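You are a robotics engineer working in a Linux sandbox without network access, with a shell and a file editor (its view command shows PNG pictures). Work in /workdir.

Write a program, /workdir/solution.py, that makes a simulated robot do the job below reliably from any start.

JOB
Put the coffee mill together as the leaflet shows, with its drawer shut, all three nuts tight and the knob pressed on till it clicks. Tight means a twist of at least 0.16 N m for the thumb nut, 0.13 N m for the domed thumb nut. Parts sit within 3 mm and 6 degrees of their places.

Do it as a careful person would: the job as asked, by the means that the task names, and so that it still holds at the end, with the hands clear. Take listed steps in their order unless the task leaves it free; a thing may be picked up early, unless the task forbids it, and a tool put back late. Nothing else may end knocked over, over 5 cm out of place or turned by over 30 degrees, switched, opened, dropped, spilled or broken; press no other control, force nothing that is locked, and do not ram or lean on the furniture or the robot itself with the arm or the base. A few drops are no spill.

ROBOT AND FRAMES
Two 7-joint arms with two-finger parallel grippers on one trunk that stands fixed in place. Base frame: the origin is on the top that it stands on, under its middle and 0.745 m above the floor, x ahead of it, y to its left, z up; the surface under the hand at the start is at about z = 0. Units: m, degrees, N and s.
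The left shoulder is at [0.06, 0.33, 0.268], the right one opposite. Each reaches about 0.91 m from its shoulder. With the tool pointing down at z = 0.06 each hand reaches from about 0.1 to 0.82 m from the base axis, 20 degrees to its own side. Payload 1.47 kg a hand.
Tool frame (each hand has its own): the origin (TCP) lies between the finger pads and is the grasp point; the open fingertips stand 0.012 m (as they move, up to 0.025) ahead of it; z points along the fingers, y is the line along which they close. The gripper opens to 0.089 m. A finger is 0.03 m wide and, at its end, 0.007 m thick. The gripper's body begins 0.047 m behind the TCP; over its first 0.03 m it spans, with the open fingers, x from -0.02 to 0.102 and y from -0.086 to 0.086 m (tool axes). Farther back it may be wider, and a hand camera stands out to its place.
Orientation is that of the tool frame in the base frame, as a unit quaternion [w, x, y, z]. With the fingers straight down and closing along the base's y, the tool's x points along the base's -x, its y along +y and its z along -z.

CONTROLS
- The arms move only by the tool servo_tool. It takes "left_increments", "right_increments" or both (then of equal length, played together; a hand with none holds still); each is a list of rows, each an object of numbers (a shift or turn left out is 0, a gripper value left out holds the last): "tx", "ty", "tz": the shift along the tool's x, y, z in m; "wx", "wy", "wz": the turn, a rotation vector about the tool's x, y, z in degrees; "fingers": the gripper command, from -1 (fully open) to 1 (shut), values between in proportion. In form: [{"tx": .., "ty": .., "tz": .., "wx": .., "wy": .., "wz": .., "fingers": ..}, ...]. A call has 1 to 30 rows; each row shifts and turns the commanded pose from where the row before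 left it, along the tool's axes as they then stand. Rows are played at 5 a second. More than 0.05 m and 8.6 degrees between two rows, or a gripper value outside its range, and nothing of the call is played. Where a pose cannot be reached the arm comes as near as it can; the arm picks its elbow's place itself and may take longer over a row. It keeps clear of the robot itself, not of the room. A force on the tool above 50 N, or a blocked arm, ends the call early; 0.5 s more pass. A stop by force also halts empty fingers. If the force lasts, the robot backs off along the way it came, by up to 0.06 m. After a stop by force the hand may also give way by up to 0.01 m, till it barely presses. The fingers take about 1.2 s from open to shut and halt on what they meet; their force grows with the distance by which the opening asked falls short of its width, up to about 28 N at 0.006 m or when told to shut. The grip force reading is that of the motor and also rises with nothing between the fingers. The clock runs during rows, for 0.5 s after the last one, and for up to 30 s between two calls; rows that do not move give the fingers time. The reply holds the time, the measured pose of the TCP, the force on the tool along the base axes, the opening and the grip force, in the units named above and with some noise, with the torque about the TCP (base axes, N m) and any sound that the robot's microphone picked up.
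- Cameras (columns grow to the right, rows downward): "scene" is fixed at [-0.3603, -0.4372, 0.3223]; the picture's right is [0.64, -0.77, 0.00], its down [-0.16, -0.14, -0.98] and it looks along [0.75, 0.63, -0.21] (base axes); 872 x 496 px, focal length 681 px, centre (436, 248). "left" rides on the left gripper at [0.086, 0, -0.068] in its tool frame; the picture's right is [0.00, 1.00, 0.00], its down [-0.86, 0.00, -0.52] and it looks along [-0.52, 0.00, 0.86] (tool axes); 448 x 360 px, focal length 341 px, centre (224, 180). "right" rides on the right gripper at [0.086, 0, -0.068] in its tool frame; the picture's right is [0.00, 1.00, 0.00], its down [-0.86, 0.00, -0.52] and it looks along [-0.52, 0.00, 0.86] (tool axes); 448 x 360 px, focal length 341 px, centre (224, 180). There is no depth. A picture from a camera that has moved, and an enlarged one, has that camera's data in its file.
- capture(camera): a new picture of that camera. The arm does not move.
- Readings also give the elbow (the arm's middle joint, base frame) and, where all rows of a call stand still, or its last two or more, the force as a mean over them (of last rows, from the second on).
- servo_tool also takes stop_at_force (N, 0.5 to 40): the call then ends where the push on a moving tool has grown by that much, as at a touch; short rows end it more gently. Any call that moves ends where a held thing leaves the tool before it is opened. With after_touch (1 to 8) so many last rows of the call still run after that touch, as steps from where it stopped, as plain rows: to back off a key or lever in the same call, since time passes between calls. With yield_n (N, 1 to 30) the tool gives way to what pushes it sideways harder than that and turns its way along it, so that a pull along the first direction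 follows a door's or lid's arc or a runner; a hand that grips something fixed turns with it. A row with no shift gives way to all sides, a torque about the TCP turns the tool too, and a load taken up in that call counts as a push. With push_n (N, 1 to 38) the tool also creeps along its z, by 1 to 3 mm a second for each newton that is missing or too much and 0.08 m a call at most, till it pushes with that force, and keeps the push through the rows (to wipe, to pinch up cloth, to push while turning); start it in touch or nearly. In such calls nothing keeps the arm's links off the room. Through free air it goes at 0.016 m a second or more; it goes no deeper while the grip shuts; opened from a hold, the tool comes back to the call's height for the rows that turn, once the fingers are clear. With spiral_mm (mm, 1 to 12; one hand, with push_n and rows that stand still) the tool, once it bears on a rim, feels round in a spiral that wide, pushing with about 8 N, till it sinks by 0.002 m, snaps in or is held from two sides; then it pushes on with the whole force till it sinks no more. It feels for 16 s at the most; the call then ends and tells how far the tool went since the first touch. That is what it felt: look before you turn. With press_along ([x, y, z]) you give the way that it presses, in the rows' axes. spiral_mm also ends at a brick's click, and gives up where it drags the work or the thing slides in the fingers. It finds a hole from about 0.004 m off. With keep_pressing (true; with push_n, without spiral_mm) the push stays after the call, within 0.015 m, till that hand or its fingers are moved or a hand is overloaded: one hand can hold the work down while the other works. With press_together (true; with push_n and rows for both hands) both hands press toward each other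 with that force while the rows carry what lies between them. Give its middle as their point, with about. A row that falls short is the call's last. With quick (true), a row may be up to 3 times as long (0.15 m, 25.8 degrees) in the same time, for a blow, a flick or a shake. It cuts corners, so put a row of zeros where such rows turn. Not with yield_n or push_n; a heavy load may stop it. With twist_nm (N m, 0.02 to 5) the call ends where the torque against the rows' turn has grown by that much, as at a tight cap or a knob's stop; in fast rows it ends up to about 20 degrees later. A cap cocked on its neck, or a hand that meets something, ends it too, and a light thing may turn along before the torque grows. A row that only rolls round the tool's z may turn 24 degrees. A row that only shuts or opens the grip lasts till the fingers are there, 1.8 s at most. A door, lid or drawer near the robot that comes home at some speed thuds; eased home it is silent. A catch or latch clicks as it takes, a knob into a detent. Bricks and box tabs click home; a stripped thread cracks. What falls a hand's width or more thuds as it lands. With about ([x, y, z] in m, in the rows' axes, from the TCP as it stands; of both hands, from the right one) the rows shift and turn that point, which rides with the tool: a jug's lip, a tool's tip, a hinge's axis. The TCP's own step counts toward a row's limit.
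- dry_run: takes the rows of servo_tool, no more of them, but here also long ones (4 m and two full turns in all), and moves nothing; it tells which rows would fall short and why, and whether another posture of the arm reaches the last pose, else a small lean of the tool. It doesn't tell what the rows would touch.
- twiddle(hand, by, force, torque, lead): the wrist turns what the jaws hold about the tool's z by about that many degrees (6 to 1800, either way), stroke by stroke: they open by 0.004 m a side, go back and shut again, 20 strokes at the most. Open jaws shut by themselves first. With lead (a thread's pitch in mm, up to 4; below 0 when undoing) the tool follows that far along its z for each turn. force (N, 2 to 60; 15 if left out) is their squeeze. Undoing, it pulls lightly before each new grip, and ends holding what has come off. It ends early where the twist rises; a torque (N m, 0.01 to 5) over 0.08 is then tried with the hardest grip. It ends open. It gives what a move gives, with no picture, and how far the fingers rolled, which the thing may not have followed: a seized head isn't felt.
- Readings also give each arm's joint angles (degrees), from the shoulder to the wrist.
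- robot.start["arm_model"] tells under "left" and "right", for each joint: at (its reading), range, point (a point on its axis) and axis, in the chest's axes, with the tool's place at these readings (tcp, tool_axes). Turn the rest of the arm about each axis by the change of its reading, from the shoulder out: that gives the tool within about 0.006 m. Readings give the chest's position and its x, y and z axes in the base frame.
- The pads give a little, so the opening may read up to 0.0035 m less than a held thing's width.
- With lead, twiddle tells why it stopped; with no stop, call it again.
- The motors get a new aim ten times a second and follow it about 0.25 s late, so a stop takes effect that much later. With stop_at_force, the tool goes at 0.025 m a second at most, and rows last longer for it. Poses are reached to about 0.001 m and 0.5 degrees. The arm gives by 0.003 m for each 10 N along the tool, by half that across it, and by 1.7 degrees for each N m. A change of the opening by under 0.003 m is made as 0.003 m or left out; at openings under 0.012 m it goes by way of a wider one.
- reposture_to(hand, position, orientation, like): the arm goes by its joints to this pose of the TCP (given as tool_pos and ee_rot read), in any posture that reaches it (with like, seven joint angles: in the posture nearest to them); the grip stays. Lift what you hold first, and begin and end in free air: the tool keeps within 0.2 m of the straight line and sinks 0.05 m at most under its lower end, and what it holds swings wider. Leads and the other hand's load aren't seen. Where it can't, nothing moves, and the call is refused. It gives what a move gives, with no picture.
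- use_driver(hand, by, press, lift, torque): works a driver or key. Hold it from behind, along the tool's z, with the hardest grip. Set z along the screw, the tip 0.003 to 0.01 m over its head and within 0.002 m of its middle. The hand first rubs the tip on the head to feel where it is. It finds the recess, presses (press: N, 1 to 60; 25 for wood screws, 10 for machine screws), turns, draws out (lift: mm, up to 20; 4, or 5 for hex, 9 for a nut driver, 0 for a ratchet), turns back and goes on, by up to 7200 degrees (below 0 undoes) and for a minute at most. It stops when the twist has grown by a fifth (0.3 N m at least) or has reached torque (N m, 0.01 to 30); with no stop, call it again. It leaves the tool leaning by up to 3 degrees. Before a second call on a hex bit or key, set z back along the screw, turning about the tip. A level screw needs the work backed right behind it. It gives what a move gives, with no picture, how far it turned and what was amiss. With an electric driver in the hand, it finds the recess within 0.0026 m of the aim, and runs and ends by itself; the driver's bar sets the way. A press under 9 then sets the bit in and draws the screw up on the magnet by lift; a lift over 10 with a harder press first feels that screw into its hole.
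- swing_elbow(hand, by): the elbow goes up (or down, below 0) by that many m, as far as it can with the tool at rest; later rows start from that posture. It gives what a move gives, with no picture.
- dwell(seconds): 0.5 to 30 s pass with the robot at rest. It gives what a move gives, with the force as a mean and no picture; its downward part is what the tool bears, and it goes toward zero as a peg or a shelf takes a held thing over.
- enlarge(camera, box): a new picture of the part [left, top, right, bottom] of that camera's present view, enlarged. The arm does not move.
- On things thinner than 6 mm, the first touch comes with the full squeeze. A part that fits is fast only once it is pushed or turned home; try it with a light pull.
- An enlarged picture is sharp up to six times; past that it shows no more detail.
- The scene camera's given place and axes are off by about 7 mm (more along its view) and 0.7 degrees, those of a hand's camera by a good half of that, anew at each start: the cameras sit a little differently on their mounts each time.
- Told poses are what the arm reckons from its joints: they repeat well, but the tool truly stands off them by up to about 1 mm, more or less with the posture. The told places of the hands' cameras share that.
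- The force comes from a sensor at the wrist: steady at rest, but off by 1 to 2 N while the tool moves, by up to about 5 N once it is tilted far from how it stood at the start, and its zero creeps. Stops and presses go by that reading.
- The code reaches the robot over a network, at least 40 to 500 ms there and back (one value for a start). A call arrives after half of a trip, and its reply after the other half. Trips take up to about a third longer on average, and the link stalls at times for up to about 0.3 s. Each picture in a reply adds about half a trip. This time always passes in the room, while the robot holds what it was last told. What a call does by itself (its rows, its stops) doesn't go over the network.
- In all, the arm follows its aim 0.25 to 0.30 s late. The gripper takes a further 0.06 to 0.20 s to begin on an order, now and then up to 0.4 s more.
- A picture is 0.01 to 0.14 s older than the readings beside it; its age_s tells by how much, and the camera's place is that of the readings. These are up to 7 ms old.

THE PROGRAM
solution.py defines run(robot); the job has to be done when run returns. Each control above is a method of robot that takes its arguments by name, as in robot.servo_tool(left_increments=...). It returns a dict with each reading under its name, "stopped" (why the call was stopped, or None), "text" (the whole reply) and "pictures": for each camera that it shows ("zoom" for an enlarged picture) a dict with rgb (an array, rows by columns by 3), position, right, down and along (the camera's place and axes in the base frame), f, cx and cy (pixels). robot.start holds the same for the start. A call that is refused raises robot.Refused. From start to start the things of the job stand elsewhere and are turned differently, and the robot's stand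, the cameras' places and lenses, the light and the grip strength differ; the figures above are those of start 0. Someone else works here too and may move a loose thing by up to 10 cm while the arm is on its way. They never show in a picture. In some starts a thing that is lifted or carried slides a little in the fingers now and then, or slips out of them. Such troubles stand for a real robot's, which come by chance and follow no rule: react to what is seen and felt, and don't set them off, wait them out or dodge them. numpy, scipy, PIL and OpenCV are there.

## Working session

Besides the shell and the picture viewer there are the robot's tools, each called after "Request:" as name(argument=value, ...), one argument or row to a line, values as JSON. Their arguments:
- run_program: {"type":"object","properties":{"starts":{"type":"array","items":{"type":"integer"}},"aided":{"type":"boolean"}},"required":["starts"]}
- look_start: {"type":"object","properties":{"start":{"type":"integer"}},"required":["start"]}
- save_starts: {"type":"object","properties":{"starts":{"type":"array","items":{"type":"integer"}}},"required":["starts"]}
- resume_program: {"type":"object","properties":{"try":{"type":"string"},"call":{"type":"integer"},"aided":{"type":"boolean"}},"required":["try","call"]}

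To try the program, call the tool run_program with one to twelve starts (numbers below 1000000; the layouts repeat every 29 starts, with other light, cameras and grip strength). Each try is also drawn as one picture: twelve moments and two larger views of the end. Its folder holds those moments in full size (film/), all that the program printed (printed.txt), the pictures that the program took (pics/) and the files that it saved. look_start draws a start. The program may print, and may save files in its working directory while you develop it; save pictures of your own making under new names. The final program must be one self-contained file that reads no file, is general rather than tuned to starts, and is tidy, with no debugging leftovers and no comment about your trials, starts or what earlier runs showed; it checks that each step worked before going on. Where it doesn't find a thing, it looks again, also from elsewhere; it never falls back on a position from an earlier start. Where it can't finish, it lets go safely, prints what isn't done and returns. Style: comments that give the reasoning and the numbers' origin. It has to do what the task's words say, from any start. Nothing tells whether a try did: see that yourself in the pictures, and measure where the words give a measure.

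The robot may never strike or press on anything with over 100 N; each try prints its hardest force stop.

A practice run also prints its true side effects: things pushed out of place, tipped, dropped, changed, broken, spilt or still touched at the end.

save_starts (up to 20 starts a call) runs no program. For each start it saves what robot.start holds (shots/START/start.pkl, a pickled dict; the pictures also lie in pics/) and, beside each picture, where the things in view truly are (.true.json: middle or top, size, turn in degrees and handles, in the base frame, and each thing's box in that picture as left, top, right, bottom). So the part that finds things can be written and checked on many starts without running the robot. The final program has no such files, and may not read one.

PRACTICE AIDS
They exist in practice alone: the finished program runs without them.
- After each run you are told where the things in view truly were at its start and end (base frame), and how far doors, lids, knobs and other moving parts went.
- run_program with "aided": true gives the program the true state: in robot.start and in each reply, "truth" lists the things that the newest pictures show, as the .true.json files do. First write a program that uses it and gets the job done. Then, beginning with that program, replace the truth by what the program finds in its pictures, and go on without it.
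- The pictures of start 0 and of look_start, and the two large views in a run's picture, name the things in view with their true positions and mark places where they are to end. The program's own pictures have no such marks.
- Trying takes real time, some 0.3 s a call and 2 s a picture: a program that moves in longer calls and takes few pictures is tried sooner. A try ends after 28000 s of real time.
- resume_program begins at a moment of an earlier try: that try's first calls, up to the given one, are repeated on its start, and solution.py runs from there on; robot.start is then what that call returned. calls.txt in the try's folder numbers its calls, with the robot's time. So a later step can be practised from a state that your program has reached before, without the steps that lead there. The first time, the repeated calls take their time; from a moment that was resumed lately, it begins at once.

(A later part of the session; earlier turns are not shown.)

```bash
cd /workdir; cat src/a_geom.py src/b_parts.py
```

```text
import collections
import functools
import heapq
import itertools

import cv2
import numpy as np
from scipy import ndimage
from scipy.spatial.transform import Rotation

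# ---------------------------------------------------------------------------------------------
# Poses are 4 x 4 matrices.  Lengths are in mm and angles in degrees, except in calls to the robot.
# ---------------------------------------------------------------------------------------------
X, Y, Z = np.eye(3)
norm = np.linalg.norm


def unit(v):
    return v / np.maximum(norm(v, axis=-1, keepdims=True), 1e-9)


def shift(x=0.0, y=0.0, z=0.0):
    pose = np.eye(4)
    pose[:3, 3] = (x, y, z) if np.isscalar(x) else x
    return pose


def turn(axis, degrees=1.0):
    pose = np.eye(4)
    pose[:3, :3] = Rotation.from_rotvec(np.asarray(axis, float) * degrees, degrees=True).as_matrix()
    return pose


def inv(pose):
    return np.linalg.inv(pose)


def apply(pose, points):
    return np.asarray(points, float) @ pose[:3, :3].T + pose[:3, 3]


def rotvec(pose):
    return Rotation.from_matrix(pose[:3, :3]).as_rotvec(degrees=True)


def angle(a, b):
    return float(np.degrees(np.arccos(np.clip(unit(a) @ unit(b), -1, 1))))


def heading(v):
    return float(np.degrees(np.arctan2(v[1], v[0])))


def wrap(degrees, period=360.0):
    return (degrees + period / 2) % period - period / 2


def spun(pose, about, by):
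    """The pose turned by the rotation vector `by` (base axes) round the point `about`."""
    return shift(about) @ turn(by) @ shift(-np.asarray(about)) @ pose


def swing(a, b):
    """The rotation vector of the shortest turn from direction a to direction b."""
    axis = np.cross(a, b)
    return (unit(axis) if norm(axis) > 1e-6 else unit(np.cross(a, [0.6, 0.8, 0.1]))) * angle(a, b)


# ---------------------------------------------------------------------------------------------
# Shapes: turned and extruded pieces.  A shape knows its edges (for finding it in pictures) and
# the distance from any point to it (for what hides what, and for keeping clear).
# ---------------------------------------------------------------------------------------------
def polygon_distance(corners, u, v):
    """Signed distance from the points (u, v) to a polygon, below 0 inside."""
    square, inside = np.full(u.shape, np.inf), np.zeros(u.shape, bool)
    for a, b in zip(corners, np.roll(corners, -1, 0)):
        (du, dv), pu, pv = b - a, u - a[0], v - a[1]
        t = np.clip((pu * du + pv * dv) / (du * du + dv * dv), 0, 1)
        square = np.minimum(square, (pu - t * du) ** 2 + (pv - t * dv) ** 2)
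        if dv:
            inside ^= ((a[1] > v) != (b[1] > v)) & (pu < pv * du / dv)
    return np.where(inside, -1, 1) * np.sqrt(square)


class Piece:
    """A polygon that is turned round z (given as r, z) or drawn out along z (given as x, y)."""

    def __init__(self, corners, heights=None, at=np.eye(4), hole=False, stuff=""):
        corners = np.array(corners, float)
        u, v = corners.T
        self.corners = corners if u @ np.roll(v, -1) > v @ np.roll(u, -1) else corners[::-1]
        self.heights, self.at, self.hole, self.stuff = heights, at, hole, stuff

    def distance(self, points):
        x, y, z = apply(inv(self.at), points).T
        if self.heights is None:
            # The side that lies on the axis is no surface, so it is moved out of the way.
            corners = self.corners - np.outer(self.corners[:, 0] == 0, [50, 0])
            return polygon_distance(corners, np.hypot(x, y), z)
        across = polygon_distance(self.corners, x, y)
        along = np.maximum(self.heights[0] - z, z - self.heights[1])
        outside = np.hypot(np.maximum(across, 0), np.maximum(along, 0))
        return outside + np.minimum(np.maximum(across, along), 0)

    def lines(self):
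        """The mesh's lines, each as: start, end and the normals of the two faces that meet there."""
        a, b = self.corners, np.roll(self.corners, -1, 0)
        out = unit((b - a)[:, ::-1] * [1, -1])
        lines = []
        for p, q, n, before in zip(a, b, out, np.roll(out, 1, 0)):
            if self.heights is not None:
                low, high = self.heights
                side = [*n, 0]
                lines += [([*p, low], [*q, low], side, -Z), ([*p, high], [*q, high], side, Z),
                          ([*p, low], [*p, high], side, [*before, 0])]
                continue
            step = np.pi / 24
            for t in np.arange(48) * step:
                def at(rz, dt):
                    return [rz[0] * np.cos(t + dt * step), rz[0] * np.sin(t + dt * step), rz[1]]
                if p[0] > 0:
                    lines.append((at(p, 0), at(p, 1), at(n, 0.5), at(before, 0.5)))
                if abs(n[0]) > 0.05 and p[0] + q[0] > 0:
                    lines.append((at(p, 0), at(q, 0), at(n, 0.5), at(n, -0.5)))
        lines = np.array(lines, float) @ self.at[:3, :3].T
        lines[:, :2] += self.at[:3, 3]
        lines[:, 2:] *= -1 if self.hole else 1
        return lines


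def lathe(*profile, **more):
    return Piece(profile, **more)


def rod(radius, low, high, **more):
    return lathe((0, low), (radius, low), (radius, high), (0, high), **more)


def box(x0, x1, y0, y1, z0, z1, **more):
    return Piece([(x0, y0), (x1, y0), (x1, y1), (x0, y1)], (z0, z1), **more)


class Shape:
    MARGIN = 8.0

    def __init__(self, *pieces, cell=0.5, period=360):
        """`period` is the turn round z after which it looks the same again, or 0 for a round shape."""
        self.pieces, self.cell, self.period = pieces, cell, period
        lines = np.concatenate([piece.lines() for piece in pieces])
        length = norm(lines[:, 1] - lines[:, 0], axis=1)
        count = np.ceil(length / (2.5 * cell)).astype(int)
        share = np.concatenate([(np.arange(n) + 0.5) / n for n in count])[:, None]
        start, end, first, second = np.repeat(lines, count, 0).transpose(1, 0, 2)
        points = start + share * (end - start)
        outward = unit(first + second)
        # Lines that are buried in another piece, or where two pieces lie flush, are no edges.
        keep = (self.exact(points + 0.3 * outward) > 0.05) & (np.abs(self.exact(points)) < 0.25)
        keep &= np.minimum(self.exact(points + 0.3 * first), self.exact(points + 0.3 * second)) > -0.25
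        self.points, self.along, self.outward = points[keep], unit(end - start)[keep], outward[keep]
        self.first, self.second = first[keep], second[keep]
        self.length = np.repeat(length / count, count)[keep]
        self.crease = (self.first * self.second).sum(1) < 0.8
        self.low, self.high = self.points.min(0), self.points.max(0)
        self.middle, self.radius = (self.low + self.high) / 2, norm(self.high - self.low) / 2
        self.field = None
        self.skin, self.facing, self.stuff = self.surface(max(2.5, 3 * cell))

    def surface(self, spacing):
        """Evenly spread points on the faces, with their normals and what they are made of."""
        axes = [np.linspace(a, b, int((b - a) / spacing) + 2) for a, b in zip(self.low - 0.1, self.high + 0.1)]
        points = np.stack(np.meshgrid(*axes), -1).reshape(-1, 3)
        points = points[np.abs(self.exact(points)) < 0.55 * spacing]
        points = np.random.default_rng(0).permutation(points)  # so that any part of the list is a fair sample
        for _ in range(2):
            d = self.exact(points)
            normals = unit(np.stack([self.exact(points + 0.05 * e) - d for e in (X, Y, Z)], 1))
            points = points - d[:, None] * normals
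        solid = [piece for piece in self.pieces if not piece.hole]
        nearest = np.argmin([piece.distance(points) for piece in solid], axis=0)
        return points, normals, np.array([piece.stuff for piece in solid])[nearest]

    def exact(self, points):
        distance = np.full(len(points), np.inf)
        for piece in self.pieces:
            d = piece.distance(points)
            distance = np.maximum(distance, -d) if piece.hole else np.minimum(distance, d)
        return distance

    def distance(self, points):
        """As exact(), but read from a table that is made at the first use."""
        origin = self.low - self.MARGIN
        if self.field is None:
            xs, ys, zs = (np.arange(a, b + self.MARGIN, self.cell) for a, b in zip(origin, self.high))
            plane = np.stack(np.meshgrid(0, ys, zs, indexing="ij"), -1).reshape(-1, 3)
            slices = [self.exact(plane + x * X).astype(np.float32) for x in xs]
            self.field = np.reshape(slices, (len(xs), len(ys), len(zs)))
        index = np.rint((points - origin) / self.cell).astype(int)
        held = np.clip(index, 0, np.array(self.field.shape) - 1)
        beyond = np.sqrt(((index - held) ** 2).sum(-1)) * self.cell
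        return self.field[held[..., 0], held[..., 1], held[..., 2]] + beyond

    def hides(self, points, eye):
        """Which points (in the shape's frame) are hidden from the eye by this shape."""
        ray = unit(eye - points)
        nearest = ((self.middle - points) * ray).sum(1)
        todo = np.flatnonzero(norm(points + nearest[:, None] * ray - self.middle, axis=1) < self.radius)
        depth = np.maximum(nearest - self.radius, self.cell)
        hidden = np.zeros(len(points), bool)
        while len(todo):
            d = self.distance(points[todo] + depth[todo, None] * ray[todo])
            hidden[todo] = d < -0.3 * self.cell
            depth[todo] += np.maximum(d, 2 * self.cell)
            todo = todo[~hidden[todo] & (depth[todo] < nearest[todo] + self.radius)]
        return hidden

    def edges(self, eye, most):
        """Evenly spread points (as indices) on the outlines and creases that the eye sees."""
        ray = eye - self.points
        a, b = (ray * self.first).sum(1) > 0, (ray * self.second).sum(1) > 0
        index = np.flatnonzero((a != b) | (self.crease & a))
        seen = norm(np.cross(unit(ray[index]), self.along[index]), axis=1) * self.length[index]
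        run = np.cumsum(seen)
        index = np.unique(index[np.searchsorted(run, (np.arange(most) + 0.5) / most * run[-1])])
        return index[~self.hides(self.points[index] + 0.6 * self.cell * self.outward[index], eye)]


def gap(points, solids, most=20.0):
    """How far the points keep from the table and from the solids (shape, pose), up to `most`."""
    least = min(most, points[:, 2].min())
    low, high = points.min(0), points.max(0)
    for shape, pose in solids:
        middle = apply(pose, shape.middle)
        if least < 0 or norm(middle - np.clip(middle, low, high)) > shape.radius + least:
            continue
        local = (points - pose[:3, 3]) @ pose[:3, :3]
        local = local[(np.abs(local - shape.middle) < shape.high - shape.middle + least).all(1)]
        if len(local):
            rough = shape.distance(local)
            if rough.min() < least + shape.cell:
                least = min(least, shape.exact(local[np.argsort(rough)[:60]]).min())
    return least
# ---------------------------------------------------------------------------------------------
# The kit, measured on enlarged pictures.  Each part has its origin under it, on the axis of the
# mill, and stands as it will in the mill, whose x points from the drawer to the back.
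# ---------------------------------------------------------------------------------------------
POST_Y, POST_TOP = 55.0, 142.0
CASE_HALF, CASE_TOP, PLINTH_TOP = 64.0, 80.0, 10.0
CRANK_ARM = 80.0
BOARD_TOP = 10.0


def segment(radius, chord):
    t = np.linspace(-1, 1, 28) * np.arccos(chord / radius)
    return radius * np.c_[np.cos(t), np.sin(t)]


def rounded(half, low, high, radius):
    t = np.radians([0, 30, 60, 90, 90, 120, 150, 180, 180, 210, 240, 270, 270, 300, 330, 360])
    middles = [(half - radius, high - radius), (radius - half, high - radius),
               (radius - half, low + radius), (half - radius, low + radius)]
    return np.repeat(middles, 4, 0) + radius * np.c_[np.cos(t), np.sin(t)]


def pin(radius, low, high, **more):
    return lathe((0, low), (radius, low), (radius, high - 1), (radius - 1, high), (0, high), **more)


CASE = Shape(
    box(-90, 74, -74, 74, 0, PLINTH_TOP, stuff="grey"),
    box(-CASE_HALF, CASE_HALF, -CASE_HALF, CASE_HALF, PLINTH_TOP, CASE_TOP, stuff="brown"),
    box(-64.1, 32, -29.5, 29.5, PLINTH_TOP, 46.5, hole=True),
    lathe((0, 80.1), (25, 80.1), (23.5, 78.5), (23.5, 66.3), (5.6, 66.3), (4.2, 65), (4.2, 58), (0, 58), hole=True),
    *(pin(2.9, CASE_TOP, POST_TOP, at=shift(y=y), stuff="grey") for y in (-POST_Y, POST_Y)), cell=1.5)
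DRAWER = Shape(
    box(0, 93.5, -28, 28, 0, 34, stuff="wood"), box(0, 89.3, -24, 24, 4.5, 34.05, hole=True),
    box(-6.2, 0, -33.7, 33.7, 0.5, 39, stuff="brown"),
    lathe((0, 0), (4, 0), (4, 6.6), (6.8, 6.6), (7.8, 7.6), (7.8, 15.5), (5.8, 17.5), (0, 17.5),
          at=shift(-6.2, 0, 20.5) @ turn(Y, -90), stuff="brass"), cell=1.0)
SPINDLE = Shape(
    lathe((0, 0), (3, 0), (4, 1), (4, 13.7), (15.5, 13.7), (15.5, 17.5), (7.7, 37.5), (4.9, 37.5), (4.9, 89.8),
          (0, 89.8), stuff="grey"),
    box(-3.3, 3.3, -3.3, 3.3, 89.8, 101.3, stuff="grey"), pin(2.5, 101.3, 112, stuff="grey"), period=0)
RING = Shape(lathe((19.4, 0), (22, 0), (23, 1), (23, 27), (22, 28), (19.4, 28), stuff="grey"), period=0)
HOPPER = Shape(lathe((23.5, 0), (27, 0), (27, 14), (46, 31), (46, 42), (43.5, 42), (43.5, 32.4), (21.2, 19.5),
                     (21.2, 14), (23.5, 14), stuff="copper"), cell=0.8, period=0)
BRIDGE = Shape(box(-11, 11, -67, 67, 0, 7.8, stuff="grey"), rod(5.6, -0.05, 7.85, hole=True),
               *(rod(3.7, -0.05, 7.85, hole=True, at=shift(y=y)) for y in (-POST_Y, POST_Y)), period=180)
NUT = Shape(lathe((4.1, 0), (6.8, 0), (6.8, 4), (11.4, 4), (11.4, 14), (4.1, 14), (3.2, 13.1), (3.2, 0.9),
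                  stuff="brass"), cell=0.4, period=0)
LID = Shape(
    Piece(segment(46.7, 12), (7.2, 10.5), stuff="brown"), Piece(segment(41, 12.4), (0, 7.2), stuff="wood"),
    lathe((0, 10.5), (4.9, 10.5), (4.9, 14.8), (5.9, 14.8), (6.9, 15.8), (6.9, 25), (6.3, 26.4), (4.9, 27), (0, 27),
          at=shift(27), stuff="brass"))
WHEEL = Shape(lathe((6.4, 0), (16.4, 0), (16.4, 11.8), (6.4, 11.8), (5.5, 10.9), (5.5, 0.9), stuff="grey"), cell=0.4, period=0)
CRANK = Shape(
    rod(11, 0, 11, stuff="red"), box(0, CRANK_ARM, -5.8, 5.8, 3.8, 10.9, stuff="red"),
    rod(8, 0, 11, at=shift(CRANK_ARM), stuff="red"), pin(2.9, 11, 23, at=shift(CRANK_ARM), stuff="grey"),
    box(-3.9, 3.9, -3.9, 3.9, -0.05, 11.05, hole=True))
DOME = Shape(lathe((3.5, 0), (10.4, 0), (10.4, 12), (9, 12), (8, 16), (4.9, 19.5), (0, 20.8), (0, 12), (2.7, 12),
                   (2.7, 0.8), stuff="grey"), cell=0.4, period=0)
KNOB = Shape(lathe((4.4, 0), (7.5, 0), (7.5, 2.9), (13, 14), (13.6, 19.7), (13.3, 28), (10.8, 33), (5.3, 35.5),
                   (0, 36), (0, 13), (3.3, 13), (3.3, 1), stuff="ebony"), cell=0.4, period=0)

# What stands round about: two boards that the parts come on, one with a holder and one with two
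# battens, and the leaflet, which leans back.
BOARD = Shape(box(-135, 135, -120, 120, 0, BOARD_TOP, stuff="wood"), cell=2.0)
HOLDER = Shape(lathe((4.5, 10), (19.8, 10), (19.8, 26), (4.5, 26), at=shift(75, -65), stuff="wood"))
BATTENS = Shape(*(box(10, 50, y - 4, y + 4, 10, 18, stuff="wood") for y in (-30, 30)))
LEAFLET = Shape(box(0, 3, -210, 210, 3, 300, at=turn(Y, 27.3), stuff="grey"), cell=3.0)

# ---------------------------------------------------------------------------------------------
# The hand, in the tool frame: the sizes given with the robot, and the rest from pictures that
# one hand took of the other.  A finger has its origin at the middle of its pad's tip.
# ---------------------------------------------------------------------------------------------
FULL_OPEN = 88.8
CAMERA = shift(86, 0, -68) @ turn(Y, -31.25) @ turn(Z, 90)
EDGEWISE = turn(X, 90) @ turn(Y, 90)  # for outlines given as (y, z) and drawn out along x
FLATWISE = turn(X, 90)                # for outlines given as (x, z) and drawn out along y
PAD_END = 2.2                         # the rubber ends that far short of the nominal fingertip
BACKING = box(-8.3, 8.3, 7, 13.9, -44, -12.7)
TIP = Shape(Piece(rounded(14.9, -39.6, -PAD_END, 2.8), (-2, -0.15), at=FLATWISE),
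            Piece(rounded(16.3, -41, -2.1, 1.5), (-7, -2), at=FLATWISE), BACKING, cell=0.6)
FINGER = Shape(
    Piece(rounded(16, -41, 0, 2), (-7, 0), at=FLATWISE), BACKING, box(-13, 13, 4, 17, -58, -39),
    Piece([(8, -44), (14, -38), (32, -56), (50, -60), (50, -80), (8, -80)], (-8, 8), at=EDGEWISE), cell=1.0)
PALM = Shape(
    Piece([(-20, -46), (26, -46), (37, -150), (-37, -150)], (-52, 52), at=FLATWISE),
    box(-54, -28, -22, 22, -119, -79), box(68, 106, -14, 14, -94, -60),
    Piece([(30, -130), (30, -112), (75, -80), (85, -92)], (-7, 7), at=FLATWISE),
    rod(50, -290, -150), cell=3.0)


def tip_ahead(opening):
    """The fingers hang on links of 55 mm, so their tips come forward as they shut (12 to 25 mm)."""
    return 12.0 + np.sqrt(55.0 ** 2 - (opening / 2 - 9) ** 2) - 42.05


def fingers(tool, opening):
    return [(FINGER, tool @ turn(Z, side) @ shift(0, opening / 2, tip_ahead(opening))) for side in (0, 180)]


@functools.lru_cache(maxsize=64)
def hull(opening):
    """Points on the hand.  The palm is known less well than the fingers, so it is taken 3 mm larger."""
    finger = np.vstack([FINGER.points[::2], FINGER.skin[::3]])
    palm = np.vstack([PALM.skin + 3 * PALM.facing, PALM.points[::2] + 3 * PALM.outward[::2]])
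    return np.vstack([palm, *(apply(pose, finger) for _, pose in fingers(np.eye(4), opening))])


# The robot's own foot plate, mast and arm bases.
FOOT = Shape(box(-60, 100, -45, 45, 0, 100), rod(40, 0, 420), cell=4.0)
ARM_BASE = Shape(rod(66, 0, 330), cell=4.0)
```

```bash
cd /workdir; cat src/c_vision.py src/d_hand.py
```

```text
# ---------------------------------------------------------------------------------------------
# Pictures, and fitting a shape's edges to them.
# ---------------------------------------------------------------------------------------------
# Log colour (brightness, red less green, green less blue) as measured against the table's wood,
# which takes out the light and the camera's cast: the mean, then the spread.  Glare draws every
# colour toward grey, hence the second, paler entries.
COLOURS = (("wood", (-0.2, 0.0, 0.0), (0.5, 0.04, 0.06)),
           ("grey", (-0.2, -0.19, -0.27), (0.8, 0.06, 0.08)), ("grey", (-0.4, -0.08, -0.15), (0.4, 0.04, 0.05)),
           ("brown", (-0.55, 0.19, 0.0), (0.45, 0.06, 0.1)), ("brown", (-0.15, 0.05, -0.15), (0.3, 0.06, 0.05)),
           ("brass", (-0.3, 0.04, 0.48), (0.5, 0.08, 0.16)),
           ("copper", (-0.6, 0.34, 0.22), (0.4, 0.08, 0.08)),
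           ("red", (-0.5, 0.58, -0.17), (0.5, 0.18, 0.09)),
           ("ebony", (-1.2, 0.07, -0.08), (0.25, 0.08, 0.08)))
STUFFS = list(dict.fromkeys(name for name, _, _ in COLOURS))


def log_colour(rgb):
    r, g, b = cv2.split(np.log(cv2.GaussianBlur(rgb.astype(np.float32), (0, 0), 1.0) + 10))
    return np.dstack([(r + g + b) / 3, r - g, g - b])


def wood_colour(pictures):
    """Most of what the survey shows is wood, apart from the fingers in the lowest third."""
    return np.median(np.concatenate([log_colour(p.rgb)[:220:4, ::4].reshape(-1, 3) for p in pictures]), axis=0)


class Picture:
    FAINT = 0.02  # the least step in log colour per pixel that counts as an edge, above the grain

    def __init__(self, told, tool, mount, blockers=(), wood=None):
        self.rgb, self.f, self.wood = told["rgb"], float(told["f"]), wood
        self.centre = np.array([told["cx"], told["cy"]], float) - 0.5
        self.size = np.array(self.rgb.shape[1::-1])
        self.told = shift(np.array(told["position"]) * 1000.0)
        axes = np.column_stack([told["right"], told["down"], told["along"]])
        self.told[:3, :3] = Rotation.from_matrix(axes).as_matrix()
        self.tool, self.blockers = tool, list(blockers)
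        self.set_mount(mount)
        self.fields = {}

    def set_mount(self, mount):
        """`mount` is where the camera truly sits, in the frame of its told place."""
        self.pose = self.told @ mount
        self.eye = self.pose[:3, 3]

    def project(self, points):
        p = (np.asarray(points, float) - self.eye) @ self.pose[:3, :3]
        return p[..., :2] * (self.f / np.maximum(p[..., 2:], 1.0)) + self.centre

    def rays(self, pixels):
        p = (np.asarray(pixels, float) - self.centre) / self.f
        return unit(p @ self.pose[:3, :2].T + self.pose[:3, 2])

    def on_level(self, pixels, z):
        ray = self.rays(pixels)
        return self.eye + ray * ((z - self.eye[2]) / np.minimum(ray[..., 2:], -1e-3))

    def scale(self, point):
        """Pixels per mm at that point."""
        return self.f / max((point - self.eye) @ self.pose[:3, 2], 1.0)

    def hidden(self, points, blockers=()):
        hidden = np.zeros(len(points), bool)
        for shape, pose in (*self.blockers, *blockers):
            back, index = inv(pose), np.flatnonzero(~hidden)
            hidden[index] = shape.hides(apply(back, points[index]), apply(back, self.eye))
        return hidden

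    def shows(self, points, blockers=()):
        pixels = self.project(points)
        seen = ((pixels > 2) & (pixels < self.size - 3)).all(1)
        seen[seen] = ~self.hidden(points[seen], blockers)
        return seen

    def edge_field(self):
        """Squared colour gradient as two channels with the angle doubled, so that its sign drops out.

        Logarithms make it independent of the light; hue steps count extra because shadows have none.
        """
        if "edge" not in self.fields:
            r, g, b = cv2.split(np.log(self.rgb.astype(np.float32) + 14))
            total = 0
            for channel, blur in (((r + g + b) / 3, 0.8), (1.6 * (r - g), 1.2), (1.2 * (g - b), 1.2)):
                smooth = cv2.GaussianBlur(channel, (0, 0), blur)
                du, dv = (cv2.Scharr(smooth, -1, *order, scale=1 / 32) for order in ((1, 0), (0, 1)))
                total = total + np.dstack([du * du - dv * dv, 2 * du * dv])
            self.fields["edge"] = total
        return self.fields["edge"]

    def stuff_at(self, points):
        """For each point, how likely its pixel shows each of the STUFFS."""
        if "stuff" not in self.fields:
            colour = log_colour(self.rgb) - self.wood
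            # Each picture has its own exposure, so brightness is taken against the wood in it.
            wooden = np.abs(colour[..., 1:]).max(-1) < 0.07
            colour[..., 0] -= np.median(colour[wooden, 0]) if wooden.mean() > 0.05 else 0
            odds = np.zeros(colour.shape[:2] + (len(STUFFS),), np.float32)
            for name, mean, spread in COLOURS:
                off = (colour - np.float32(mean)) / np.float32(spread)
                odds[..., STUFFS.index(name)] += np.exp(-0.5 * (off * off).sum(-1))
            self.fields["stuff"] = np.uint8(255 * odds / (odds.sum(-1, keepdims=True) + 0.003))
        u, v = np.clip(np.rint(self.project(points)), 0, self.size - 1).astype(int).T
        return self.fields["stuff"][v, u] / 255

    def edge_maps(self, spread):
        """For eight directions, how clear an edge lies within `spread` pixels, less the clutter round it."""
        if spread not in self.fields:
            field, maps = self.edge_field(), []
            disc = cv2.getStructuringElement(cv2.MORPH_ELLIPSE, (2 * spread - 1,) * 2)
            for t in np.arange(8) * np.pi / 4:
                along = np.maximum(field @ np.float32([np.cos(t), np.sin(t)]), 0)
                clear = along / (np.hypot(*cv2.split(field)) + self.FAINT ** 2)
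                near = cv2.GaussianBlur(cv2.dilate(clear ** 2, disc), (0, 0), 0.5 * spread)
                maps.append(100 * (near - 0.7 * cv2.blur(near, (10 * spread + 1,) * 2)))
            self.fields[spread] = np.int8(maps)
        return self.fields[spread]


def sample(image, pixels):
    pixels = np.asarray(pixels, np.float32)
    flat = np.clip(pixels.reshape(-1, pixels.shape[-2], 2), -9, 9999)
    values = cv2.remap(image, flat, None, cv2.INTER_LINEAR)
    return values.reshape(pixels.shape[:-1] + image.shape[2:])


def outline(shape, pose, picture, most, blockers=()):
    """A shape's edge points that the picture shows: in space, as pixels, and the edges' normals."""
    index = shape.edges(apply(inv(pose), picture.eye), most)
    points = apply(pose, shape.points[index])
    seen = picture.shows(points + 0.5 * shape.outward[index] @ pose[:3, :3].T, blockers)
    points, along = points[seen], shape.along[index[seen]] @ pose[:3, :3].T
    pixels = picture.project(points)
    return points, pixels, unit(picture.project(points + 0.1 * along) - pixels)[:, ::-1] * [1, -1]


def match(shape, pose, picture, reach, most=400, blockers=()):
    """Looks across each of the shape's edges for an edge in the picture, up to `reach` mm away.

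    Gives the points, the direction in space in which each was sought, how far off the picture's
    edge lies (mm) and how clear it is (0 to 1).
    """
    points, pixels, normal = outline(shape, pose, picture, most, blockers)
    if len(points) < 5:
        return np.zeros((0, 3)), np.zeros((0, 3)), np.zeros(0), np.zeros(0)
    scale = picture.f / ((points - picture.eye) @ picture.pose[:3, 2])
    span = max(reach * np.median(scale), 2.5)
    steps = np.arange(-np.ceil(span) - 1, np.ceil(span) + 1.1, 0.5)
    line = pixels[:, None] + steps[:, None] * normal[:, None]
    side = normal[:, None, ::-1] * [1.5, -1.5]
    field = sum(sample(picture.edge_field(), line + k * side) for k in (-1, 0, 1)) / 3
    u, v = normal.T[:, :, None]
    strength = np.sqrt(np.maximum(field[..., 0] * (u * u - v * v) + field[..., 1] * 2 * u * v, 0))
    before, here, after = strength[:, :-2], strength[:, 1:-1], strength[:, 2:]
    clear = here ** 2 / (here ** 2 + picture.FAINT ** 2) * ((here >= before) & (here > after))
    merit = clear * here ** 0.3 * np.exp(-(steps[1:-1] / span) ** 2)
    best = np.arange(len(points)), merit.argmax(1)
    bend = np.minimum(before[best] - 2 * here[best] + after[best], -1e-9)
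    offset = steps[1:-1][best[1]] + 0.25 * np.clip((before[best] - after[best]) / bend, -2, 2)
    axes = picture.pose[:3, :3]
    slant = ((pixels - picture.centre) * normal).sum(1) / picture.f
    return points, normal @ axes[:, :2].T - np.outer(slant, axes[:, 2]), offset / scale, clear[best]


def solve(rows, offsets, weights, prior, pull, tolerance):
    """Least squares in which offsets well beyond `tolerance` lose their say."""
    step = np.zeros(rows.shape[1])
    for k in (2.0, 1.4, 1.0, 1.0):
        w = weights / (1 + ((offsets - rows @ step) / (k * tolerance)) ** 2) ** 2
        step = np.linalg.solve(rows.T @ (rows * w[:, None]) + prior, rows.T @ (w * offsets) + pull)
    return step


def motion_rows(points, directions, about):
    """How far each point moves along its direction per mm of shift and per degree of turn."""
    return np.hstack([directions, np.radians(np.cross(points - about, directions))])


def fit(shape, pose, pictures, reaches=(3, 2, 1.2, 0.8, 0.6), slack=None, blockers=(), axes=np.eye(3)):
    """Moves the shape till its edges lie on the pictures' edges.

    `slack` says how far (mm and degrees, in `axes`) it may be expected to lie from the given pose.
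    """
    first = pose
    scaled = np.kron(np.eye(2), axes) / np.array(slack or (10, 10, 10, 20, 20, 20), float)
    prior = scaled @ scaled.T
    for reach in reaches:
        middle = apply(pose, shape.middle)
        found = [match(shape, pose, p, reach, 300, blockers) for p in pictures]
        points, directions, offsets, clear = map(np.concatenate, zip(*found))
        if len(points) < 10:
            break
        back = np.r_[apply(first, shape.middle) - middle, rotvec(first @ inv(pose))]
        # Neighbouring points err alike, so each counts as a measurement good to twice the reach.
        step = solve(motion_rows(points, directions, middle), offsets, clear / (2 * reach) ** 2,
                     prior, prior @ back, 0.4 * reach)
        pose = shift(step[:3]) @ spun(pose, middle, step[3:])
    return pose


def agreement(shape, pose, pictures, blockers=(), within=0.4):
    """The share of the shape's edges that the pictures bear out."""
    marks = []
    for picture in pictures:
        _, _, offsets, clear = match(shape, pose, picture, 1.5 * within, 300, blockers)
        limit = max(within, 1.0 / picture.scale(apply(pose, shape.middle)))
        marks.append(clear * np.exp(-0.5 * (offsets / limit) ** 2))
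    marks = np.concatenate(marks)
    return float(marks.sum() / max(len(marks), 30))


def scan(shape, pose, shifts, pictures, within, blockers=(), most=60):
    """For each shift of the pose, how well the pictures have edges within so many mm of the shape's."""
    total, count = np.zeros(len(shifts)), np.zeros(len(shifts))
    for picture in pictures:
        index = shape.edges(apply(inv(pose), picture.eye), most)
        points = apply(pose, shape.points[index])
        free = ~picture.hidden(points, blockers)
        points, along = points[free], shape.along[index[free]] @ pose[:3, :3].T
        du, dv = (picture.project(points + 0.1 * along) - picture.project(points)).T
        layer = np.rint(np.arctan2(du, -dv) / (np.pi / 8)).astype(np.int32) % 8
        axes, (width, height) = picture.pose[:3, :3], picture.size
        x, y, z = np.float32((points - picture.eye) @ axes).T[:, None] + np.float32(shifts @ axes).T[:, :, None]
        scale = np.float32(picture.f) / np.maximum(z, 1)
        u, v = (np.int32(w * scale + np.float32(c + 0.5)) for w, c in zip((x, y), picture.centre))
        inside = (u > 1) & (u < width - 2) & (v > 1) & (v < height - 2)
        depth = max(norm(apply(pose, shape.middle) - picture.eye), 1.0)
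        maps = picture.edge_maps(max(1, int(round(within * picture.f / depth))))
        total += (maps.take((layer * height + v) * width + u, mode="clip") * inside).sum(1)
        count += inside.sum(1)
    # The half view added below keeps a pose from winning by a few points at a picture's border.
    return total / 100 / (count + most / 2)


def lattice(step, *spans):
    """Shifts on a grid; each span is (from, to) along x, y and z."""
    return np.stack(np.meshgrid(*(np.arange(a, b + 0.01, step) for a, b in spans)), -1).reshape(-1, 3)


def rough_mount(tips):
    """Where a hand's camera sits to a millimetre or two, from pictures of its fingers (pose, picture)."""
    mount = np.eye(4)
    for step, span in ((1.5, 15), (0.7, 3)):
        shifts = lattice(step, *[(-span, span)] * 3)
        merit = 0
        for pose, picture in tips:
            picture.set_mount(mount)
            merit += scan(TIP, pose, -shifts @ picture.pose[:3, :3].T, [picture], 0.7 * step)
        mount = mount @ shift(shifts[merit.argmax()])
    return mount


def calibrate(mount, case, of_case, tips):
    """Refines the mount: views of the case from all round pin down its axes, the fingers its place."""
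    # The case stands flat on the table; the mount is off by some 4 mm and 0.4 degrees.
    prior = np.diag(1 / np.array([10, 10, 1, 0.2, 0.2, 5, 6, 6, 6, 0.5, 0.5, 0.5]) ** 2)
    first = case
    for reach in (6, 4, 3, 2, 1.5, 1.2, 1, 0.8):
        rows, offsets, weights = [], [], []
        middle = apply(case, CASE.middle)
        for shape, pose, picture in [(CASE, case, p) for p in of_case] + [(TIP, *tip) for tip in tips]:
            picture.set_mount(mount)
            axes = picture.pose[:3, :3]
            points, directions, offset, clear = match(shape, pose, picture, min(reach, 6 if shape is CASE else 1), 500)
            rows.append(np.hstack([motion_rows(points, directions, middle) * (shape is CASE),
                                   -motion_rows((points - picture.eye) @ axes, directions @ axes, 0)]))
            offsets.append(offset)
            weights.append(clear / (2 * reach) ** 2)
        back = np.r_[apply(first, CASE.middle) - middle, rotvec(first @ inv(case)), -mount[:3, 3], -rotvec(mount)]
        step = solve(*map(np.concatenate, (rows, offsets, weights)), prior, prior @ back, 0.4 * reach)
        case = shift(step[:3]) @ spun(case, middle, step[3:6])
        mount = mount @ shift(step[6:9]) @ turn(step[9:])
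    for picture in of_case:
        picture.set_mount(mount)
    return case, mount


def colour_match(shape, pose, pictures, blockers=()):
    """The share of the shape's faces that the pictures show in the right colour.  Wood proves nothing."""
    index = np.flatnonzero(shape.stuff != "wood")[:400]
    normals = shape.facing[index] @ pose[:3, :3].T
    points = apply(pose, shape.skin[index]) + shape.cell * normals
    stuff = np.array([STUFFS.index(name) for name in shape.stuff[index]])
    right = total = 0.0
    for picture in pictures:
        weight = np.maximum((unit(picture.eye - points) * normals).sum(1), 0)
        weight *= picture.shows(points, [(shape, pose), *blockers])
        right += weight @ picture.stuff_at(points)[np.arange(len(points)), stuff]
        total += weight.sum()
    return right / max(total, 1.0)
# ---------------------------------------------------------------------------------------------
# One arm: moving, feeling, gripping and looking.
# ---------------------------------------------------------------------------------------------
DOWN = turn(Y, 180)  # fingers straight down, camera toward the robot


class Setback(Exception):
    """A step didn't go as meant.  It is tried again from a fresh look."""


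def lean_and_twist(tool):
    """Splits an orientation into a twist round the vertical and the lean that follows it."""
    lean = swing(-Z, tool[:3, 2])
    return lean, heading((turn(-lean) @ tool @ DOWN)[:2, 0])


def camera_pose(target, distance, bearing, pitch):
    """The tool pose from which its camera looks at `target` along that bearing and down by `pitch`."""
    camera = turn(Z, bearing) @ turn(Y, pitch) @ turn(Y, 90) @ turn(Z, 90) @ shift(z=-distance)
    return shift(target) @ camera @ inv(CAMERA)


def rows_along(poses):
    rows = []
    for a, b in zip(poses, poses[1:]):
        step = inv(a) @ b
        rows.append(dict(zip(("tx", "ty", "tz", "wx", "wy", "wz"), map(float, (*step[:3, 3] / 1000, *rotvec(step))))))
    return rows


def between(a, b, step):
    """Poses from a to b, at most `step` mm apart, in a's orientation."""
    far = b[:3, 3] - a[:3, 3]
    return [shift(t * far) @ a for t in np.linspace(0, 1, int(norm(far) / step) + 2)]


def apart(a, b):
    """How far two poses are from each other, in mm and in degrees."""
    return float(norm(a[:3, 3] - b[:3, 3])), float(norm(rotvec(a @ inv(b))))


class Hand:
    WRIST = (0, 0, -247)  # where the forearm comes to the tool's axis

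    def __init__(self, robot, name, readings):
        self.robot, self.name, self.readings = robot, name, readings
        self.side = 1 if name == "left" else -1
        self.shoulder = 1000 * np.add(robot.start["arm_model"][name]["point"][0], robot.start["chest position"])
        self.parking = shift(320, 450 * self.side, 330) @ turn(Z, 70 * self.side) @ DOWN
        self.mount, self.wood = np.eye(4), None
        self.part, self.hold = None, None  # what it holds, and that part's pose in the tool frame

    def call(self, control, **arguments):
        reply = getattr(self.robot, control)(**arguments)
        self.readings.update(reply)
        if self.part:
            self.part.pose = self.pose @ self.hold
        return reply

    def read(self, what):
        return np.array(self.readings[f"{self.name}_{what}"], float)

    @property
    def pose(self):
        pose = shift(self.read("tool_pos") * 1000)
        pose[:3, :3] = Rotation.from_quat(np.roll(self.read("ee_rot"), -1)).as_matrix()
        return pose

    @property
    def opening(self):
        return float(np.clip(self.read("gripper_width") * 1000, 0, FULL_OPEN))

    def points(self):
        """Points on the hand and on what it holds, in the tool frame."""
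        load = [apply(self.hold, self.part.shape.skin[:700])] if self.part else []
        return np.vstack([hull(round(self.opening)), *load])

    def bearing_to(self, tool):
        return heading(apply(tool, self.WRIST) - self.shoulder)

    def roll(self, tool):
        """About where the last joint stands for this pose.  It ends where the camera faces the shoulder."""
        return wrap(lean_and_twist(tool)[1] - self.bearing_to(tool) - 180)

    def stretch(self, tool):
        return norm(apply(tool, self.WRIST) - self.shoulder)

    def strain(self, tool):
        """How awkward a pose is.  The elbow is fully bent at a stretch of 166 mm and straight near 710."""
        stretch, tilt = self.stretch(tool), angle(tool[:3, 2], -Z)
        if not 205 < stretch < 690 or tilt > 82 or norm(apply(tool, self.WRIST)[:2] - self.shoulder[:2]) < 150:
            return np.inf
        over = np.array([(265 - stretch) / 35, (stretch - 600) / 40, (abs(self.roll(tool)) - 110) / 30, tilt / 40])
        return float((np.maximum(over, 0) ** 2).sum())

    def way(self, goals, step=40.0, degrees=8.0):
        """Poses along straight lines through the goals, twisting the way round that the wrist allows."""
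        poses = [self.pose]
        joint = self.side * self.read("joint angles")[6]
        roll = joint + wrap(self.roll(poses[0]) - joint)
        for goal in goals:
            start = poses[-1]
            # The elbow lends the wrist some 15 degrees more, which can save a full turn.
            end = roll + wrap(self.roll(goal) - roll)
            end = end if abs(end) < max(190, abs(roll) + 5) else self.roll(goal)
            (lean, twist), (end_lean, _) = lean_and_twist(start), lean_and_twist(goal)
            by = end - roll + wrap(self.bearing_to(goal) - self.bearing_to(start))
            far = goal[:3, 3] - start[:3, 3]
            count = int(max(norm(far) / step, np.hypot(by, norm(end_lean - lean)) * 1.05 / degrees)) + 1
            for t in np.arange(1, count + 1) / count:
                poses.append(shift(start[:3, 3] + t * far) @ turn(lean + t * (end_lean - lean))
                             @ turn(Z, twist + t * by) @ DOWN)
            roll = end
        return poses

    def reaches(self, goals):
        rows = rows_along(self.way(goals, 400.0, 60.0))
        try:
            reply = self.robot.dry_run(**{f"{self.name}_increments": rows})
        except self.robot.Refused:
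            return False
        return "fall short" not in reply["text"]

    def servo(self, rows, **options):
        for first in range(0, len(rows), 30):
            reply = self.call("servo_tool", **{f"{self.name}_increments": rows[first:first + 30]}, **options)
            if reply["stopped"]:
                break
        return reply

    def move(self, *goals, step=40.0):
        """Goes through the goals, with two still rows at the end for the arm to catch up."""
        reply = self.servo(rows_along(self.way(goals, step)) + [{}, {}])
        if reply["stopped"] or apart(self.pose, goals[-1])[0] > 12:
            raise Setback(f"the {self.name} arm didn't get there ({reply['stopped']})")

    def align(self, goal, within=0.3):
        """A move ends up to 1 mm off, but the readings tell by how much, so that is made up for."""
        for _ in range(4):
            far, turned = apart(self.pose, goal)
            if far < within and turned < 0.4:
                break
            self.move(goal, step=15.0)

    def feel(self, goal, force=5.0, step=4.0):
        """Goes toward the goal till something is in the way.  Tells whether it was."""
        return bool(self.servo(rows_along(self.way([goal], step, 3.0)), stop_at_force=force)["stopped"])

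    def open_to(self, opening):
        self.servo([{"fingers": float(np.clip(1 - 2 * opening / FULL_OPEN, -1, 1))}])

    def look(self, target=None, radius=None):
        """A picture from where the hand is: the whole view, or enlarged to `radius` round `target`."""
        tool = self.pose
        if target is None:
            told = self.robot.capture(camera=self.name)["pictures"][self.name]
        else:
            wide = self.robot.start["pictures"][self.name]
            size = np.array(wide["rgb"].shape[1::-1])
            p = apply(inv(tool @ CAMERA @ self.mount), target)
            # Enlarging gains nothing beyond six times.
            half = np.clip(wide["f"] * radius / p[2] / size[1], 1 / 12, 1 / 2) * size
            centre = np.clip(p[:2] / p[2] * wide["f"] + (wide["cx"], wide["cy"]), half, size - half)
            corners = [int(round(c)) for c in (*(centre - half), *(centre + half))]
            told = self.robot.enlarge(camera=self.name, box=corners)["pictures"]["zoom"]
        return Picture(told, tool, self.mount, fingers(tool, self.opening), self.wood)
```

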